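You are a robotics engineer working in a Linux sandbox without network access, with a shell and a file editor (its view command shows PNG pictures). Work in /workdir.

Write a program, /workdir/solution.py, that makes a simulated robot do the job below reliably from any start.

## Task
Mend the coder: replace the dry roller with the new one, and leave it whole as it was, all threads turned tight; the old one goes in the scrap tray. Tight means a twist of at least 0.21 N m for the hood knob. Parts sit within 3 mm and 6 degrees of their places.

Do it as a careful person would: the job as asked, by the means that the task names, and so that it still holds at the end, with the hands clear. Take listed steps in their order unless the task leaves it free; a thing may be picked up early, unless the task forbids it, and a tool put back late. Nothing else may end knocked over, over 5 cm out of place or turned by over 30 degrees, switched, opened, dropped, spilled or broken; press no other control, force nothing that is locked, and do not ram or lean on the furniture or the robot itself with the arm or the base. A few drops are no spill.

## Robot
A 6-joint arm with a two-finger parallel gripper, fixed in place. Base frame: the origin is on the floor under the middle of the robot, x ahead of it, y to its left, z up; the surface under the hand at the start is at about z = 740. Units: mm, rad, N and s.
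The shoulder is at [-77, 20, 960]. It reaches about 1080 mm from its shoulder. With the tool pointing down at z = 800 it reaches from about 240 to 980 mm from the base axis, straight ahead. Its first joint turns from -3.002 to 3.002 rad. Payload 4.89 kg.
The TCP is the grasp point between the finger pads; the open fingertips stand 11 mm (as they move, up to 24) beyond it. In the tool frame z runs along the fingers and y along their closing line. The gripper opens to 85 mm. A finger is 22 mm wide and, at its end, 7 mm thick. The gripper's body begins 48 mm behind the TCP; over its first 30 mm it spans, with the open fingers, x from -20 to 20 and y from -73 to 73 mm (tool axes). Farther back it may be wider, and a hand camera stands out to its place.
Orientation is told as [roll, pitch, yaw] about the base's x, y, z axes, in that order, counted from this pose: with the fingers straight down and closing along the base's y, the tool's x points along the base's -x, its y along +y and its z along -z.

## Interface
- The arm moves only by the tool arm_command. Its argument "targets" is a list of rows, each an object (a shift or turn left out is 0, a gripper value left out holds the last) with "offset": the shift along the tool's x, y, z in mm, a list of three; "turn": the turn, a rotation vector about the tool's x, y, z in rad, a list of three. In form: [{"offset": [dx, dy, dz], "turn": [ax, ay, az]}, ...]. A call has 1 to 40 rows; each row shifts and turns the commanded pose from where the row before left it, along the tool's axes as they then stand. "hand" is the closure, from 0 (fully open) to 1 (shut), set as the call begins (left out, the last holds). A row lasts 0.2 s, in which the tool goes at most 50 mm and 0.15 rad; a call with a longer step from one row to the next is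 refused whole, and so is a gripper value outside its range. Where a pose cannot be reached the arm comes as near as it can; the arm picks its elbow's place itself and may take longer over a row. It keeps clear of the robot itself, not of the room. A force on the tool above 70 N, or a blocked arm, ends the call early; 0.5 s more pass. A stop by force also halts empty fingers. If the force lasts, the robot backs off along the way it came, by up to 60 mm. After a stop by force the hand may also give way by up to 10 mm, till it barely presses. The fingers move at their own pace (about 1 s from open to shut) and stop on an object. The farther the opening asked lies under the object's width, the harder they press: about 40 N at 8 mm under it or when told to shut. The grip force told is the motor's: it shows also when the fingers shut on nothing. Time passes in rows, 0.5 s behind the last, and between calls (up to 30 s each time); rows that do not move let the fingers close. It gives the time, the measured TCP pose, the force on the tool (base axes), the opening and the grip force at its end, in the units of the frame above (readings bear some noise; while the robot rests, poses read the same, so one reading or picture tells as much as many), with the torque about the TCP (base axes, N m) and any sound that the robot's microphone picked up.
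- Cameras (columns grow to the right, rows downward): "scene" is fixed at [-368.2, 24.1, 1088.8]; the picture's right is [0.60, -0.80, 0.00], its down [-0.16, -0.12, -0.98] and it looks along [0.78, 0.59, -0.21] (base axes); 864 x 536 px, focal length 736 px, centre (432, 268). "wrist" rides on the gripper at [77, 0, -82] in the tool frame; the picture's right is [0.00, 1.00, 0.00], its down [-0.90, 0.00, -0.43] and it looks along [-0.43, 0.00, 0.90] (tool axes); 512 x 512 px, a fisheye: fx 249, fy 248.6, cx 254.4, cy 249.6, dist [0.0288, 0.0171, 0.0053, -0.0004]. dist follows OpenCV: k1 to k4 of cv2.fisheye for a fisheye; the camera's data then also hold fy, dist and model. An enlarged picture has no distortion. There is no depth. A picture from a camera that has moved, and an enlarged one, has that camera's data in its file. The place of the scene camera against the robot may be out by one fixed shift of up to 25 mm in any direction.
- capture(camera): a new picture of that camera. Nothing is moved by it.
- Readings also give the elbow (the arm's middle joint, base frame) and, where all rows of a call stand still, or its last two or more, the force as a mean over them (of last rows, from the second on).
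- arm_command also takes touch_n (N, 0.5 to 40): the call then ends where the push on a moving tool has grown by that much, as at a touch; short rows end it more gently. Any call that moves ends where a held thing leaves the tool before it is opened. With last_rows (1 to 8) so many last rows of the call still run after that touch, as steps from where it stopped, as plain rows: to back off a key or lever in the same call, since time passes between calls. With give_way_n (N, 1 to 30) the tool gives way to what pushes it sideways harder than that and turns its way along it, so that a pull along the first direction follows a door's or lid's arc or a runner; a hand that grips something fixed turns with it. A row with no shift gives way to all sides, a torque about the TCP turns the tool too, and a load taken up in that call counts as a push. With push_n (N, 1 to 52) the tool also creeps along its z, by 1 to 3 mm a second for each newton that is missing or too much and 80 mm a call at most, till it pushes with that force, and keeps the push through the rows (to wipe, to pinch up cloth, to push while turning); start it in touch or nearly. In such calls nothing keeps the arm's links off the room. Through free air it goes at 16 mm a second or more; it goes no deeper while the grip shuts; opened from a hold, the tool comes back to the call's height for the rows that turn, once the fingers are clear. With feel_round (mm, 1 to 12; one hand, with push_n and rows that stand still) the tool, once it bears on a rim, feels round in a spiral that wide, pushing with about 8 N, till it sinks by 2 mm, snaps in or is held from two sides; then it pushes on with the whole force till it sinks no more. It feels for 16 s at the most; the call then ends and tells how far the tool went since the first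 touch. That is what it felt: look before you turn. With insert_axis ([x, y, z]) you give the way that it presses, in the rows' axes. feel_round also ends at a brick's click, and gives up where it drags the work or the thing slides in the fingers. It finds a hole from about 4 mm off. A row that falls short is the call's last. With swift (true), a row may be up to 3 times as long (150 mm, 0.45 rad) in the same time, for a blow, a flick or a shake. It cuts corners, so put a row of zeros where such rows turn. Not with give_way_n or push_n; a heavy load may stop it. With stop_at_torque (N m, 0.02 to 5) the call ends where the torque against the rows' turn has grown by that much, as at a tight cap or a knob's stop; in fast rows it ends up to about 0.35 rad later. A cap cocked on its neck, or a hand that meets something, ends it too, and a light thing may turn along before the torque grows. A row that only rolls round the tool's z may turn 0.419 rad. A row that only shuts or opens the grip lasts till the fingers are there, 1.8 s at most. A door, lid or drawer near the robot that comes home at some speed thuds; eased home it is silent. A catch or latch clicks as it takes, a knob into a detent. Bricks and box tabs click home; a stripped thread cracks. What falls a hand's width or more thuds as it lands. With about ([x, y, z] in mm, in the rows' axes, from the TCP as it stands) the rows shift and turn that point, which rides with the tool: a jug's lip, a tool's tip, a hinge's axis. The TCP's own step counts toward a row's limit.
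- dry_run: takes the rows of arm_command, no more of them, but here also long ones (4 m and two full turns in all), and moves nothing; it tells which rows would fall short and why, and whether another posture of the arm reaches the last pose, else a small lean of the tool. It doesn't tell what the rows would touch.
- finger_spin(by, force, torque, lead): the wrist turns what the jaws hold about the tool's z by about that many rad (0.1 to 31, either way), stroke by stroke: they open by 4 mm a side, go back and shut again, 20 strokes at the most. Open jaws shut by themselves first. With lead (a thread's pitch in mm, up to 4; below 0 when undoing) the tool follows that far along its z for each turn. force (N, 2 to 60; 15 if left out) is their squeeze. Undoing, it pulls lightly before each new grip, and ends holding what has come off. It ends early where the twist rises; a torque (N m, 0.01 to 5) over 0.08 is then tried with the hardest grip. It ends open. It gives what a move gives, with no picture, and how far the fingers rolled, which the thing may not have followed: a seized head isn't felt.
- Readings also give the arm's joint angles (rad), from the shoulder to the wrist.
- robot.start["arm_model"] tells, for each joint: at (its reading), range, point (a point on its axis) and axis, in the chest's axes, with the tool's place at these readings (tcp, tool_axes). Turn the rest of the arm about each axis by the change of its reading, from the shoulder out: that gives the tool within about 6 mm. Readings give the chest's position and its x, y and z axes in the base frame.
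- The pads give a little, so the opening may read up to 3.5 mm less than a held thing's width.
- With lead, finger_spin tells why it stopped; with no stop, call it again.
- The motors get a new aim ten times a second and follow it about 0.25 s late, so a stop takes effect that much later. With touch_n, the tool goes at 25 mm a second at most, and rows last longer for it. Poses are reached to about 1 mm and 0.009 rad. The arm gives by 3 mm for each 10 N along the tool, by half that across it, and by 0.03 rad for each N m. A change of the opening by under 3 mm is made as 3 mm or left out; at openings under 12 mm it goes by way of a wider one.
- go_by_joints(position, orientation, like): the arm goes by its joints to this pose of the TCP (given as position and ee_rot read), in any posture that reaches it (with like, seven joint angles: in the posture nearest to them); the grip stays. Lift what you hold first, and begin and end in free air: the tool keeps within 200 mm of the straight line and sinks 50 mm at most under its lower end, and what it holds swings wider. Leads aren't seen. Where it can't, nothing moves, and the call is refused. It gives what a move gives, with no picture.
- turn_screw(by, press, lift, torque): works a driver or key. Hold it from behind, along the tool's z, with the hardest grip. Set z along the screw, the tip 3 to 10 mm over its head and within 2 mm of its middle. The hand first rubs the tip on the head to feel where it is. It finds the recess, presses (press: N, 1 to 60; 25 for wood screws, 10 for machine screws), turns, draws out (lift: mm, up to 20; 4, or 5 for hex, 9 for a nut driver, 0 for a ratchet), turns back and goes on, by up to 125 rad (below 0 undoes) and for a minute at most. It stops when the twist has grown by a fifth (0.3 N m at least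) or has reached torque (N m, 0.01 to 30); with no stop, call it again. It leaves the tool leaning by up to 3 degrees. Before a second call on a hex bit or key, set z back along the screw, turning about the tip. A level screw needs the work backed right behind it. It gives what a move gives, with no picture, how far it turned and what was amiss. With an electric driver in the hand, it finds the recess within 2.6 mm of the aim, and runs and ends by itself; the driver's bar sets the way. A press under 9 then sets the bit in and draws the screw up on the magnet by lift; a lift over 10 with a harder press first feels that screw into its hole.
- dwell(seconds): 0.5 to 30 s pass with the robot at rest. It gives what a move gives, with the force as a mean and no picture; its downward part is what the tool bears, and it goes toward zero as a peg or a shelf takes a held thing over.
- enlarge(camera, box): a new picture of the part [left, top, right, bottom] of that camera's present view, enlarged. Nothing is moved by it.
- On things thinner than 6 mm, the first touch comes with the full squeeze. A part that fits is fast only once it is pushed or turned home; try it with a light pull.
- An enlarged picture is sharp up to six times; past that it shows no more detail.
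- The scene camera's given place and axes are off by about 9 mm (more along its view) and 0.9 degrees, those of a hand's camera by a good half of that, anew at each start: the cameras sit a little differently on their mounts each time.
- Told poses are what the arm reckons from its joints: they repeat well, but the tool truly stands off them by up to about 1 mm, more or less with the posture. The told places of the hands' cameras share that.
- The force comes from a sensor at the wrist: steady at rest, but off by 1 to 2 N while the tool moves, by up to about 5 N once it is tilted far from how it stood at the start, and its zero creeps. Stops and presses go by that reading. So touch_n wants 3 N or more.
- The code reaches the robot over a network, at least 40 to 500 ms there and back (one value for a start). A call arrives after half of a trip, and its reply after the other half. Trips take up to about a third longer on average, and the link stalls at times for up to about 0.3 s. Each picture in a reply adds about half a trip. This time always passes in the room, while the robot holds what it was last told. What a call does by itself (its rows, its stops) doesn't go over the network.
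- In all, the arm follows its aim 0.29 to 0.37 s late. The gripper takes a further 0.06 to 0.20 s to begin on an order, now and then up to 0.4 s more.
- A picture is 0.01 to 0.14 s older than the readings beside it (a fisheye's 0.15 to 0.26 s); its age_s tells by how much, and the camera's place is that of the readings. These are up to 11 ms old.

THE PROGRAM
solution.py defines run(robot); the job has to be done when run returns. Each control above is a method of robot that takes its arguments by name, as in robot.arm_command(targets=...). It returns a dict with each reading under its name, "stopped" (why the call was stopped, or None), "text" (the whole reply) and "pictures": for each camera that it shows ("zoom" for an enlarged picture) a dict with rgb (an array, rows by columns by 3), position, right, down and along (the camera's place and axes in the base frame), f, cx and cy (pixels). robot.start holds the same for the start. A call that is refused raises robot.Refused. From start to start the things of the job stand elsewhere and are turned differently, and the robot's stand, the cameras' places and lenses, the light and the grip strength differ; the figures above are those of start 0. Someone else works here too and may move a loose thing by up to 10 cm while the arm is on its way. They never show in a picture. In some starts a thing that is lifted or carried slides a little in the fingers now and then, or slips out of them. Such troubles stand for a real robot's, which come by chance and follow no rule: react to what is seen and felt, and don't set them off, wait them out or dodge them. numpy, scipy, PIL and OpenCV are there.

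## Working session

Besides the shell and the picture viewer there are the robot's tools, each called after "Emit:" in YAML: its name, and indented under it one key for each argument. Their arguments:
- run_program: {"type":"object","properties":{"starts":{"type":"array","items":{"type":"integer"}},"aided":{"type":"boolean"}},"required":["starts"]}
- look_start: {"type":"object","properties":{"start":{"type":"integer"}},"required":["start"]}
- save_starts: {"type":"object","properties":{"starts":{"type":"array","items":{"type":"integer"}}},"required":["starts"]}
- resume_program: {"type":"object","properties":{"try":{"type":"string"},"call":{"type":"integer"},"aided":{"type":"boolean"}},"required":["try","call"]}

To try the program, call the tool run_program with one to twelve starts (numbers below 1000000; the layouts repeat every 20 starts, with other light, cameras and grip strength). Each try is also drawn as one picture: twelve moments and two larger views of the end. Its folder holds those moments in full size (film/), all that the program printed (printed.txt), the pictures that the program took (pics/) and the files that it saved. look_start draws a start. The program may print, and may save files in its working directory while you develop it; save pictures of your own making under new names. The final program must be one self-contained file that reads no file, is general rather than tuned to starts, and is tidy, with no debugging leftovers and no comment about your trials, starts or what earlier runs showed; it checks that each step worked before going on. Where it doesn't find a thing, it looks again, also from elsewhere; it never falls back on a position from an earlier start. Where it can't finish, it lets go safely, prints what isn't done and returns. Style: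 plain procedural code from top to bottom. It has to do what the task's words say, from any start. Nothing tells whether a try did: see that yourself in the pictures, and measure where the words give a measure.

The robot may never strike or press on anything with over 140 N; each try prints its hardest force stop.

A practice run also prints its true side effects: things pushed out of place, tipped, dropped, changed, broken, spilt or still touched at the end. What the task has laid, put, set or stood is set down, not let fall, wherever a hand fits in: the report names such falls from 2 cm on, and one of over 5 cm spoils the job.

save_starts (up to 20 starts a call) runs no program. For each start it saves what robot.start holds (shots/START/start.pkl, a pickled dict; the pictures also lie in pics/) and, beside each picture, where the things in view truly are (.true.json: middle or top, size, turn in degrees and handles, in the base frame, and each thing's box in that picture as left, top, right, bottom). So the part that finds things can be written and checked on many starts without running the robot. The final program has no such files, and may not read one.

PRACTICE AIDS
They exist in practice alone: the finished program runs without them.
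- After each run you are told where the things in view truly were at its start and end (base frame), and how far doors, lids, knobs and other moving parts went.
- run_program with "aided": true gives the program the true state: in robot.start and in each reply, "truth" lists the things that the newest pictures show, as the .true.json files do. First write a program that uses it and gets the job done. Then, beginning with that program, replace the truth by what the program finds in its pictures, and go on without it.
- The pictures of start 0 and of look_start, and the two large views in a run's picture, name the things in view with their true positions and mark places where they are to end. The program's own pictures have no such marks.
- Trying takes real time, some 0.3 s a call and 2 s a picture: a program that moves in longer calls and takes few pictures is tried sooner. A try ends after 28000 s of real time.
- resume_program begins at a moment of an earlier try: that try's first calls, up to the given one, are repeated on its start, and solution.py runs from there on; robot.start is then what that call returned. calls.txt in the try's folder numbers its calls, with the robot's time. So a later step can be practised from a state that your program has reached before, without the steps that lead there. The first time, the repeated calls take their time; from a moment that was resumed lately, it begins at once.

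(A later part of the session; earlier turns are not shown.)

Emit:
run_program:
  starts: [5,7,9,10,11,12,13,14,15,16,17,18]
  aided: true

```text
start 5: the program ran to its end; ended at 576 s after 185 calls; force stops 0; side effects: none; picture: runs/014_start5/film.png
truly, at the start (base frame, mm): new roller middle [349.0, 403.0, 756.0], turned -111.0 degrees; amber hood middle [334.0, 620.0, 806.0], turned 0.0 degrees; hood knob middle [370.0, 620.0, 848.0], turned 0.0 degrees; scrap tray top [58.0, 589.0, 744.0], turned -18.0 degrees
truly, at the end (base frame, mm): amber hood middle [334.0, 620.0, 806.0], turned 0.0 degrees; hood knob middle [370.0, 620.0, 848.0], turned -37.0 degrees; dry roller middle [57.0, 589.0, 760.0], turned 0.0 degrees; scrap tray top [58.0, 589.0, 744.0], turned -18.0 degrees; leaflet middle [374.0, 861.0, 873.0], turned 5.0 degrees; scrap tray middle [58.0, 589.0, 755.0], turned -18.0 degrees
done

start 7: the program ran to its end; ended at 257 s after 48 calls; force stops 0; side effects: coder hood is still touched; picture: runs/014_start7/film.png
truly, at the start (base frame, mm): new roller middle [740.0, 121.0, 756.0], turned 134.0 degrees; amber hood middle [781.0, 238.0, 806.0], turned -45.0 degrees; hood knob middle [806.0, 212.0, 848.0], turned -45.0 degrees; scrap tray top [559.0, 389.0, 744.0], turned -80.0 degrees; scrap tray middle [559.0, 389.0, 755.0], turned -80.0 degrees
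truly, at the end (base frame, mm): new roller middle [740.0, 121.0, 756.0], turned 134.0 degrees; amber hood middle [829.0, 20.0, 770.0], turned -51.0 degrees; red retaining cap middle [776.0, 242.0, 822.0], turned -45.0 degrees; hood knob middle [661.0, 189.0, 752.0], turned -44.0 degrees; dry roller middle [776.0, 242.0, 798.0], turned -45.0 degrees; scrap tray top [559.0, 389.0, 744.0], turned -80.0 degrees; leaflet middle [935.0, 380.0, 873.0], turned -51.0 degrees
trouble

start 9: the program ran to its end; ended at 552 s after 185 calls; force stops 0; side effects: none; picture: runs/014_start9/film.png
truly, at the start (base frame, mm): new roller middle [688.0, -481.0, 756.0], turned 0.0 degrees; amber hood middle [720.0, -284.0, 806.0], turned -90.0 degrees; hood knob middle [720.0, -320.0, 848.0], turned -90.0 degrees; scrap tray top [681.0, -17.0, 744.0], turned -66.0 degrees
truly, at the end (base frame, mm): amber hood middle [720.0, -284.0, 806.0], turned -90.0 degrees; hood knob middle [720.0, -320.0, 848.0], turned -115.0 degrees; dry roller middle [680.0, -18.0, 760.0], turned -90.0 degrees; scrap tray top [681.0, -17.0, 744.0], turned -66.0 degrees; leaflet middle [946.0, -254.0, 873.0], turned -74.0 degrees; scrap tray middle [681.0, -17.0, 755.0], turned -66.0 degrees
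done

start 10: the program ran to its end; ended at 586 s after 187 calls; force stops 0; side effects: none; picture: runs/014_start10/film.png
truly, at the start (base frame, mm): new roller middle [765.0, -112.0, 756.0], turned -52.0 degrees; amber hood middle [670.0, 166.0, 806.0], turned -90.0 degrees; hood knob middle [670.0, 130.0, 848.0], turned -90.0 degrees; scrap tray top [679.0, 477.0, 744.0], turned -67.0 degrees
truly, at the end (base frame, mm): amber hood middle [670.0, 165.0, 806.0], turned -90.0 degrees; hood knob middle [670.0, 130.0, 848.0], turned -121.0 degrees; dry roller middle [679.0, 476.0, 760.0], turned -90.0 degrees; scrap tray top [679.0, 477.0, 744.0], turned -67.0 degrees; leaflet middle [911.0, 207.0, 873.0], turned -99.0 degrees; scrap tray middle [679.0, 477.0, 755.0], turned -67.0 degrees
done

start 11: the program ran to its end; ended at 578 s after 185 calls; force stops 0; side effects: none; picture: runs/014_start11/film.png
truly, at the start (base frame, mm): new roller middle [551.0, 101.0, 756.0], turned -109.0 degrees; amber hood middle [710.0, 238.0, 806.0], turned -45.0 degrees; hood knob middle [735.0, 212.0, 848.0], turned -45.0 degrees; scrap tray top [477.0, 264.0, 744.0], turned -85.0 degrees; scrap tray middle [477.0, 264.0, 755.0], turned -85.0 degrees
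truly, at the end (base frame, mm): amber hood middle [709.0, 238.0, 806.0], turned -45.0 degrees; hood knob middle [735.0, 212.0, 848.0], turned -68.0 degrees; dry roller middle [476.0, 264.0, 760.0], turned -45.0 degrees; scrap tray top [477.0, 264.0, 744.0], turned -85.0 degrees; leaflet middle [920.0, 333.0, 873.0], turned -51.0 degrees; scrap tray middle [477.0, 264.0, 755.0], turned -85.0 degrees
done

start 12: the program ran to its end; ended at 571 s after 197 calls; force stops 0; side effects: none; picture: runs/014_start12/film.png
truly, at the start (base frame, mm): new roller middle [258.0, 737.0, 756.0], turned -81.0 degrees; amber hood middle [434.0, 670.0, 806.0], turned 0.0 degrees; red retaining cap middle [428.0, 670.0, 822.0], turned 0.0 degrees; hood knob middle [470.0, 670.0, 848.0], turned 0.0 degrees; dry roller middle [428.0, 670.0, 798.0], turned 0.0 degrees; scrap tray top [139.0, 712.0, 744.0], turned 7.0 degrees
truly, at the end (base frame, mm): new roller middle [428.0, 670.0, 798.0], turned -171.0 degrees; amber hood middle [434.0, 670.0, 806.0], turned 0.0 degrees; red retaining cap middle [428.0, 670.0, 822.0], turned 0.0 degrees; hood knob middle [470.0, 670.0, 848.0], turned -29.0 degrees; dry roller middle [139.0, 712.0, 760.0], turned 0.0 degrees; scrap tray top [139.0, 713.0, 744.0], turned 7.0 degrees; leaflet middle [379.0, 938.0, 873.0], turned 1.0 degrees; scrap tray middle [139.0, 713.0, 755.0], turned 7.0 degrees
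done

start 13: the program ran to its end; ended at 556 s after 185 calls; force stops 0; side effects: none; picture: runs/014_start13/film.png
truly, at the start (base frame, mm): new roller middle [786.0, 89.0, 756.0], turned -51.0 degrees; amber hood middle [675.0, 273.0, 806.0], turned -45.0 degrees; hood knob middle [700.0, 248.0, 848.0], turned -45.0 degrees; dry roller middle [670.0, 277.0, 798.0], turned -45.0 degrees; scrap tray top [462.0, 382.0, 744.0], turned -42.0 degrees
truly, at the end (base frame, mm): amber hood middle [675.0, 274.0, 806.0], turned -45.0 degrees; hood knob middle [700.0, 248.0, 848.0], turned 107.0 degrees; dry roller middle [462.0, 383.0, 760.0], turned -45.0 degrees; scrap tray top [462.0, 382.0, 744.0], turned -42.0 degrees; leaflet middle [897.0, 464.0, 873.0], turned -45.0 degrees; scrap tray middle [462.0, 382.0, 755.0], turned -42.0 degrees
done

start 14: the program ran to its end; ended at 596 s after 185 calls; force stops 0; side effects: none; picture: runs/014_start14/film.png
truly, at the start (base frame, mm): new roller middle [682.0, -596.0, 756.0], turned -3.0 degrees; amber hood middle [670.0, -434.0, 806.0], turned -90.0 degrees; hood knob middle [670.0, -470.0, 848.0], turned -90.0 degrees; scrap tray top [513.0, -249.0, 744.0], turned -86.0 degrees
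truly, at the end (base frame, mm): amber hood middle [670.0, -434.0, 806.0], turned -90.0 degrees; hood knob middle [670.0, -470.0, 848.0], turned -111.0 degrees; dry roller middle [513.0, -250.0, 760.0], turned -90.0 degrees; scrap tray top [513.0, -249.0, 744.0], turned -86.0 degrees; leaflet middle [894.0, -543.0, 873.0], turned -80.0 degrees; scrap tray middle [513.0, -249.0, 755.0], turned -86.0 degrees
done

start 15: the program ran to its end; ended at 331 s after 124 calls; force stops 0; side effects: coder cap is still touched; picture: runs/014_start15/film.png
truly, at the start (base frame, mm): new roller middle [437.0, -527.0, 756.0], turned 79.0 degrees; amber hood middle [620.0, -334.0, 806.0], turned -90.0 degrees; hood knob middle [620.0, -370.0, 848.0], turned -90.0 degrees; scrap tray top [597.0, -42.0, 744.0], turned -96.0 degrees; scrap tray middle [597.0, -42.0, 755.0], turned -96.0 degrees
truly, at the end (base frame, mm): new roller middle [620.0, -328.0, 798.0], turned -11.0 degrees; amber hood middle [490.0, -204.0, 770.0], turned -90.0 degrees; red retaining cap middle [485.0, -416.0, 753.0], turned -92.0 degrees; hood knob middle [499.0, -335.0, 752.0], turned -91.0 degrees; dry roller middle [597.0, -42.0, 760.0], turned -90.0 degrees; leaflet middle [837.0, -395.0, 873.0], turned -102.0 degrees; scrap tray middle [597.0, -42.0, 755.0], turned -96.0 degrees
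trouble

start 16: the program ran to its end; ended at 553 s after 185 calls; force stops 0; side effects: none; picture: runs/014_start16/film.png
truly, at the start (base frame, mm): new roller middle [374.0, -456.0, 756.0], turned -72.0 degrees; amber hood middle [620.0, -484.0, 806.0], turned -90.0 degrees; hood knob middle [620.0, -520.0, 848.0], turned -90.0 degrees; scrap tray top [643.0, -192.0, 744.0], turned -80.0 degrees
truly, at the end (base frame, mm): amber hood middle [620.0, -484.0, 806.0], turned -90.0 degrees; hood knob middle [620.0, -520.0, 848.0], turned -111.0 degrees; dry roller middle [643.0, -191.0, 760.0], turned -90.0 degrees; scrap tray top [643.0, -192.0, 744.0], turned -80.0 degrees; leaflet middle [871.0, -453.0, 873.0], turned -89.0 degrees; scrap tray middle [643.0, -192.0, 755.0], turned -80.0 degrees
done

start 17: the program ran to its end; ended at 300 s after 86 calls; force stops 0; side effects: none; picture: runs/014_start17/film.png
truly, at the start (base frame, mm): new roller middle [602.0, 819.0, 756.0], turned 71.0 degrees; amber hood middle [334.0, 770.0, 806.0], turned 0.0 degrees; hood knob middle [370.0, 770.0, 848.0], turned 0.0 degrees; dry roller middle [328.0, 770.0, 798.0], turned 0.0 degrees; scrap tray top [102.0, 815.0, 744.0], turned -8.0 degrees
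truly, at the end (base frame, mm): new roller middle [602.0, 819.0, 756.0], turned 71.0 degrees; amber hood middle [204.0, 640.0, 770.0], turned 0.0 degrees; red retaining cap middle [424.0, 650.0, 747.0], turned 0.0 degrees; hood knob middle [334.0, 651.0, 752.0], turned 0.0 degrees; dry roller middle [102.0, 815.0, 760.0], turned 0.0 degrees; scrap tray top [102.0, 815.0, 744.0], turned -8.0 degrees; leaflet middle [410.0, 1021.0, 873.0], turned -3.0 degrees; scrap tray middle [102.0, 815.0, 755.0], turned -8.0 degrees
trouble

start 18: the program ran to its end; ended at 559 s after 185 calls; force stops 0; side effects: none; picture: runs/014_start18/film.png
truly, at the start (base frame, mm): new roller middle [453.0, -479.0, 756.0], turned 54.0 degrees; amber hood middle [620.0, -334.0, 806.0], turned -90.0 degrees; hood knob middle [620.0, -370.0, 848.0], turned -90.0 degrees; scrap tray top [546.0, -103.0, 744.0], turned -117.0 degrees
truly, at the end (base frame, mm): amber hood middle [620.0, -334.0, 806.0], turned -90.0 degrees; hood knob middle [620.0, -370.0, 848.0], turned -111.0 degrees; dry roller middle [546.0, -103.0, 760.0], turned -90.0 degrees; scrap tray top [546.0, -103.0, 744.0], turned -117.0 degrees; leaflet middle [887.0, -304.0, 873.0], turned -87.0 degrees; scrap tray middle [546.0, -103.0, 755.0], turned -117.0 degrees
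done
```

```bash
cd /workdir && for s in 7 15 17; do echo == $s; python3 - <<EOF
import re
t=open('runs/014_start$s/log.txt').read().replace('\n      err',' err').replace('arm_command','').split('\n')
for l in t[-11:]: print(re.sub(r' j7 \S+| t \d+\.\d| T \[.*?\]| err.*','',l)[:330])
EOF
done; grep -c MOVED runs/014*/log.txt | grep -v ":0"; python3 - <<'EOF'
import pickle,glob,numpy as np
N={'knob':'hood knob','hood':'amber hood','cap':'red retaining cap','old':'dry roller','new':'new roller'}
for d in sorted(glob.glob('runs/01[34]_*')):
    o=[]
    for e in pickle.load(open(d+'/log.pkl','rb')):
        if '_held' in e['tag']:
            t=e['truth'].get(N[e['tag'].split('_')[0]])
            if t: o.append(e['tag'].replace('_held','')+str((e['R'].T@(t['centre']-e['pos'])).round().astype(int).tolist()).replace(' ','')+(' T%d'%t['tilt'] if t['tilt'] else ''))
    print(d[5:],*o)
EOF
```

```text
== 7
38  {} [781.1, 237.9, 850.2] [0.0, 0.0, -0.785] F [0.1, 0.0, -1.1] w 56.0 23.2  
39  {} [781.1, 238.0, 929.7] [-0.002, 0.001, -0.785] F [0.7, 0.3, -0.8] w 56.0 23.6  
40  {} [781.1, 238.0, 929.7] [-0.002, 0.0, -0.785] F [0.71, 0.31, -0.77] w 56.0 23.8  
   shot hood_held [('new roller', [740.0, 121.0, 756.0], 134.0, 0), ('amber hood', [781.0, 238.0, 906.0], -45.0, 0), ('red retaining cap', [776.0, 242.0, 822.0], -45.0, 0), ('hood knob', [661.0, 189.0, 752.0], -44.0, 0), ('dry roller', [776.0, 242.0, 798.0], -45.0, 0), ('scrap tray', [559.0, 389.0, 755.0], -80.0, 0)]
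43  {} [831.0, 18.9, 929.6] [0.0, 0.001, -0.785] F [0.6, 0.1, -1.1] w 56.0 23.7  
44  {} [833.1, 18.6, 821.5] [0.0, -0.003, -0.788] F [-1.1, 0.8, 4.9] w 44.9 1.2  ['row 3: the held thing left the tool; the commanded pose is now the measured one']
TROUBLE ValueError('lost')
45 dwell {'seconds': 2} [832.9, 18.7, 821.0] [-0.002, -0.002, -0.788] F [0.76, 0.02, 2.34] w 48.0 0.1  
46  {} [832.9, 18.7, 821.0] [-0.002, -0.002, -0.788] F [0.74, -0.06, 2.17] w 48.0 0.1  
   shot trouble [('new roller', [740.0, 121.0, 756.0], 134.0, 0), ('amber hood', [829.0, 20.0, 770.0], -51.0, 0), ('red retaining cap', [776.0, 242.0, 822.0], -45.0, 0), ('hood knob', [661.0, 189.0, 752.0], -44.0, 0), ('dry roller', [776.0, 242.0, 798.0], -45.0, 0)]

== 15
114  {'hand': 0.43529411764705883} [501.3, -424.0, 879.8] [0.0, 0.0, -1.571] F [-0.2, -0.1, -0.4] w 48.1 0.0  
115  {} [501.2, -424.2, 811.1] [0.0, 0.0, -1.573] F [0.1, -0.6, -0.1] w 48.1 0.0  
116  {} [501.1, -424.2, 810.9] [0.0, 0.0, -1.573] F [-0.05, -0.51, -0.28] w 48.1 0.1  
   shot hover red retaining cap [('new roller', [620.0, -328.0, 798.0], -11.0, 0), ('amber hood', [490.0, -204.0, 770.0], -90.0, 0), ('red retaining cap', [501.0, -424.0, 747.0], -90.0, 0), ('hood knob', [499.0, -335.0, 752.0], -91.0, 0), ('dry roller', [597.0, -42.0, 760.0], -90.0, 0), ('scrap tray', [597.0, -42.0, 755.0], -96.
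119  {} [500.4, -424.7, 773.4] [-0.014, 0.0, -1.572] F [-4.2, 3.4, 19.0] w 49.7 5.6  
120  {'hand': 0.8352941176470589} [503.0, -425.2, 768.5] [0.004, -0.001, -1.572] F [-2.54, -0.56, 20.62] w 15.2 0.0  
TROUBLE ValueError('lost')
121 dwell {'seconds': 2} [502.6, -424.9, 767.8] [0.005, -0.001, -1.572] F [2.05, -0.77, 4.81] w 15.2 0.0  
122  {} [502.6, -424.8, 767.7] [0.005, -0.001, -1.572] F [2.03, -0.71, 4.77] w 15.2 0.0  
   shot trouble [('new roller', [620.0, -328.0, 798.0], -11.0, 0), ('amber hood', [490.0, -204.0, 770.0], -90.0, 0), ('red retaining cap', [485.0, -416.0, 753.0], -92.0, 50), ('hood knob', [499.0, -335.0, 752.0], -91.0, 0), ('dry roller', [597.0, -42.0, 760.0], -90.0, 0), ('scrap tray', [597.0, -42.0, 755.0], -96.0, 0)]

== 17
77  {} [101.3, 814.5, 906.4] [-0.002, 0.002, 0.005] F [0.0, 0.4, 0.1] w 36.0 37.4  
78  {} [101.9, 815.0, 793.6] [-0.002, 0.002, 0.005] F [0.2, -0.2, 0.0] w 36.0 37.1  
79  {'touch_n': 4} [101.6, 815.1, 777.2] [-0.002, 0.002, 0.005] F [-0.4, 0.2, 1.0] w 36.0 37.6  ['row 1: TOUCH']
80  {'hand': 0.4117647058823529} [101.6, 815.1, 777.2] [-0.002, 0.002, 0.005] F [-0.36, 0.2, 0.56] w 50.4 0.0  
81  {} [101.6, 815.0, 900.3] [0.0, 0.002, 0.005] F [-0.4, 0.1, 0.4] w 50.4 0.1  
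82  {'hand': 0} [403.9, 840.3, 898.2] [0.005, -0.003, 0.956] F [-0.1, -0.2, 0.6] w 85.1 0.1  ['out of reach, approached as far as the arm can: row 8 (row 8: joint 3 at its end (1 is at the shoulder); short by 32.0 mm and 0.105 rad)']
TROUBLE AssertionError()
83 dwell {'seconds': 2} [403.5, 840.3, 898.3] [0.005, -0.003, 0.956] F [-0.1, -0.12, 0.57] w 85.1 0.1  
84  {} [403.5, 840.3, 898.3] [0.005, -0.003, 0.956] F [-0.11, -0.09, 0.56] w 85.1 0.0  
   shot trouble [('new roller', [602.0, 819.0, 756.0], 71.0, 0), ('amber hood', [204.0, 640.0, 770.0], 0.0, 0), ('red retaining cap', [424.0, 650.0, 747.0], 0.0, 0), ('hood knob', [334.0, 651.0, 752.0], 0.0, 0), ('dry roller', [102.0, 815.0, 760.0], 0.0, 0), ('scrap tray', [102.0, 815.0, 755.0], -8.0, 0)]

runs/014_start12/log.txt:1
013_start0 knob[0,0,16] hood[1,0,24] cap[0,0,20] old[0,0,18] new[0,0,18] cap2[-1,0,19] hood2[0,0,24] knob2[0,0,18]
013_start1 knob[0,0,19] hood[-1,1,25] cap[-1,0,19] old[-1,1,17] new[0,0,17] cap2[0,0,19] hood2[0,0,24] knob2[0,0,18]
013_start2 knob[0,0,16] hood[0,0,24] cap[0,0,20] old[0,0,17] new[1,0,17]
013_start4 knob[0,0,15] hood[0,0,24] cap[0,1,20] old[-1,-1,17] new[0,0,7] cap2[0,0,19] hood2[0,-1,24] knob2[0,0,17] T1
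013_start6 knob[0,1,17] hood[-1,0,24] cap[0,1,20] old[0,0,17] new[1,1,17] cap2[1,0,19] hood2[0,0,25] knob2[-1,0,18]
013_start8 knob[0,1,17] hood[-1,0,24] cap[-1,0,19] old[-1,0,17] new[1,0,16] cap2[0,0,19] hood2[1,0,24] knob2[0,0,18]
014_start10 knob[0,0,18] T1 hood[0,0,24] cap[0,0,20] T1 old[-1,0,17] T1 new[1,1,17] cap2[0,0,18] hood2[1,0,23] knob2[-3,0,17] T2
014_start11 knob[1,0,18] T1 hood[0,0,24] cap[0,0,19] old[0,0,17] new[0,0,17] T1 cap2[0,-1,18] hood2[0,0,24] knob2[0,1,18]
014_start12 knob[0,0,14] hood[0,0,24] cap[0,0,18] old[0,0,17] new[-1,0,17] cap2[0,0,19] hood2[0,0,24] knob2[0,0,18]
014_start13 knob[-1,0,16] hood[1,1,24] cap[0,0,19] old[0,0,17] new[0,0,17] cap2[-1,0,19] hood2[0,0,24] knob2[-1,0,18]
014_start14 knob[0,0,19] T1 hood[0,0,25] cap[0,0,19] old[-1,1,17] new[1,0,18] cap2[1,0,18] hood2[1,0,25] knob2[0,0,18]
014_start15 knob[1,0,18] T1 hood[0,0,24] cap[1,0,20] old[0,0,17] new[-1,0,16]
014_start16 knob[0,0,16] hood[0,0,24] cap[0,0,19] old[0,0,17] new[-1,0,17] cap2[0,0,19] hood2[0,0,24] knob2[0,0,18]
014_start17 knob[0,1,16] T1 hood[0,0,25] cap[0,0,19] old[-1,0,17]
014_start18 knob[0,1,16] T1 hood[0,0,24] cap[0,0,18] old[0,0,17] new[0,1,18] cap2[0,0,19] hood2[0,0,24] knob2[0,0,17]
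014_start5 knob[1,-1,15] hood[0,0,24] cap[0,0,20] old[0,0,17] new[-1,0,17] cap2[0,0,19] hood2[0,0,24] knob2[0,0,18]
014_start7 knob[0,0,16] hood[0,0,24]
014_start9 knob[0,0,15] hood[0,0,24] cap[0,-1,18] old[0,-1,17] new[-1,-1,17] cap2[0,-1,19] hood2[0,-1,26] knob2[0,0,18]
```

```bash
cd /workdir && cat > logs.py <<'EOF'
import pickle,glob,numpy as np,cv2
def load(d): return pickle.load(open(d+'/log.pkl','rb'))
def sheet(ims,n,size,out):
    ims=[cv2.resize(i,(size,size),interpolation=cv2.INTER_AREA) if i.shape[0]!=size else i for i in ims]
    while len(ims)%n: ims.append(ims[0]*0)
    cv2.imwrite(out,np.vstack([np.hstack(ims[i:i+n]) for i in range(0,len(ims),n)])[...,::-1])
EOF
grep -n -B14 "shot new_held" runs/013_start4/printed.txt | grep -v err | sed 's/T \[[^]]*\]//' | cut -c1-150; grep -B10 "shot knob_held2" runs/014_start10/log.txt | grep -v err | sed 's/T \[[^]]*\]//' | cut -c1-150
python3 - <<'EOF'
from logs import *
ims=[]
for d in ['013_start4','013_start6','014_start10','014_start16']:
    L={e['tag']:e for e in load('runs/'+d)}
    for t in ['survey','_knobnear','knob_held2','new_held','cap_held2','hood_held2','_near new roller']: ims.append(L[t]['pic']['rgb'])
sheet(ims,7,280,'w/a.png')
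EOF
```

```text
120-86 arm_command {} t 300.3 [505.2, 552.2, 899.7] [0.004, -0.003, 1.567] F [-0.44, -0.07, -0.67]  w 85.0 0.1 j7 -0.867  
121-   shot _near new roller [('new roller', [505.0, 512.0, 756.0], -119.0, 0), ('amber hood', [644.0, 500.0, 770.0], 0.0, 0), ('red retaining cap', [
122-88 arm_command {'hand': 0.2705882352941177} t 302.2 [504.9, 512.3, 879.7] [0.004, -0.003, 1.567] F [0.1, 0.2, -0.3]  w 62.3 0.0 j7 -0.913  
124-89 arm_command {} t 303.6 [505.4, 512.6, 772.2] [0.004, -0.003, 1.567] F [-0.1, -0.2, -0.5]  w 62.3 0.1 j7 -0.913  
126-90 arm_command {'hand': 0.6705882352941177} t 305.8 [505.3, 512.5, 772.2] [0.004, -0.003, 1.567] F [-0.03, -0.2, -0.27]  w 36.0 34.0 j7 -0.913  
127-91 arm_command {} t 307.2 [504.8, 512.1, 904.8] [0.004, -0.003, 1.567] F [0.1, -0.1, -0.8]  w 36.0 33.8 j7 -0.913  
129-92 arm_command {} t 310.4 [478.3, 619.7, 905.3] [0.0, 0.002, 0.0] F [0.1, -0.5, -0.9]  w 36.0 34.1 j7 0.796  
131-93 arm_command {} t 311.3 [477.8, 620.3, 880.3] [0.002, 0.0, 0.002] F [0.1, -0.2, -0.1]  w 36.0 34.3 j7 0.796  
133-94 arm_command {} t 312.3 [477.9, 620.2, 880.4] [0.002, 0.0, 0.002] F [-0.08, -0.11, -0.21]  w 36.0 34.0 j7 0.796  
134:   shot new_held [('new roller', [478.0, 620.0, 873.0], 151.0, 0), ('amber hood', [644.0, 500.0, 770.0], 0.0, 0), ('red retaining cap', [464.0, 43
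168 arm_command {} t 395.6 [548.6, 157.1, 814.8] [-0.008, 0.025, 0.094] F [0.45, 0.09, 0.0]  w 58.4 0.1 j7 -0.042  
   shot hover hood knob [('amber hood', [670.0, 165.0, 806.0], -90.0, 0), ('hood knob', [550.0, 166.0, 752.0], -90.0, 0), ('dry roller', [679.0, 476.0
171 arm_command {} t 397.0 [548.0, 159.8, 769.1] [-0.012, 0.038, 0.142] F [0.5, -0.2, -0.1]  w 58.4 0.0 j7 -0.082  
172 arm_command {'hand': 0.7176470588235294} t 399.3 [547.9, 159.8, 770.0] [-0.012, 0.038, 0.142] F [0.28, 0.14, -0.36]  w 32.0 37.2 j7 -0.08  
173 arm_command {} t 400.9 [549.4, 162.6, 905.2] [-0.015, 0.045, 0.19] F [0.7, -0.1, -0.6]  w 32.0 36.7 j7 -0.122  
174 arm_command {} t 402.2 [672.4, 132.7, 904.5] [-0.004, 0.008, 0.046] F [-0.1, 0.5, -0.2]  w 32.0 37.5 j7 -0.045  
175 arm_command {} t 403.1 [671.9, 133.0, 904.3] [-0.005, 0.008, 0.046] F [-0.17, 0.59, -0.48]  w 32.0 37.5 j7 -0.045  
   shot knob_held2 [('amber hood', [670.0, 165.0, 806.0], -90.0, 0), ('hood knob', [675.0, 133.0, 887.0], -98.0, 2), ('dry roller', [679.0, 476.0, 760
```

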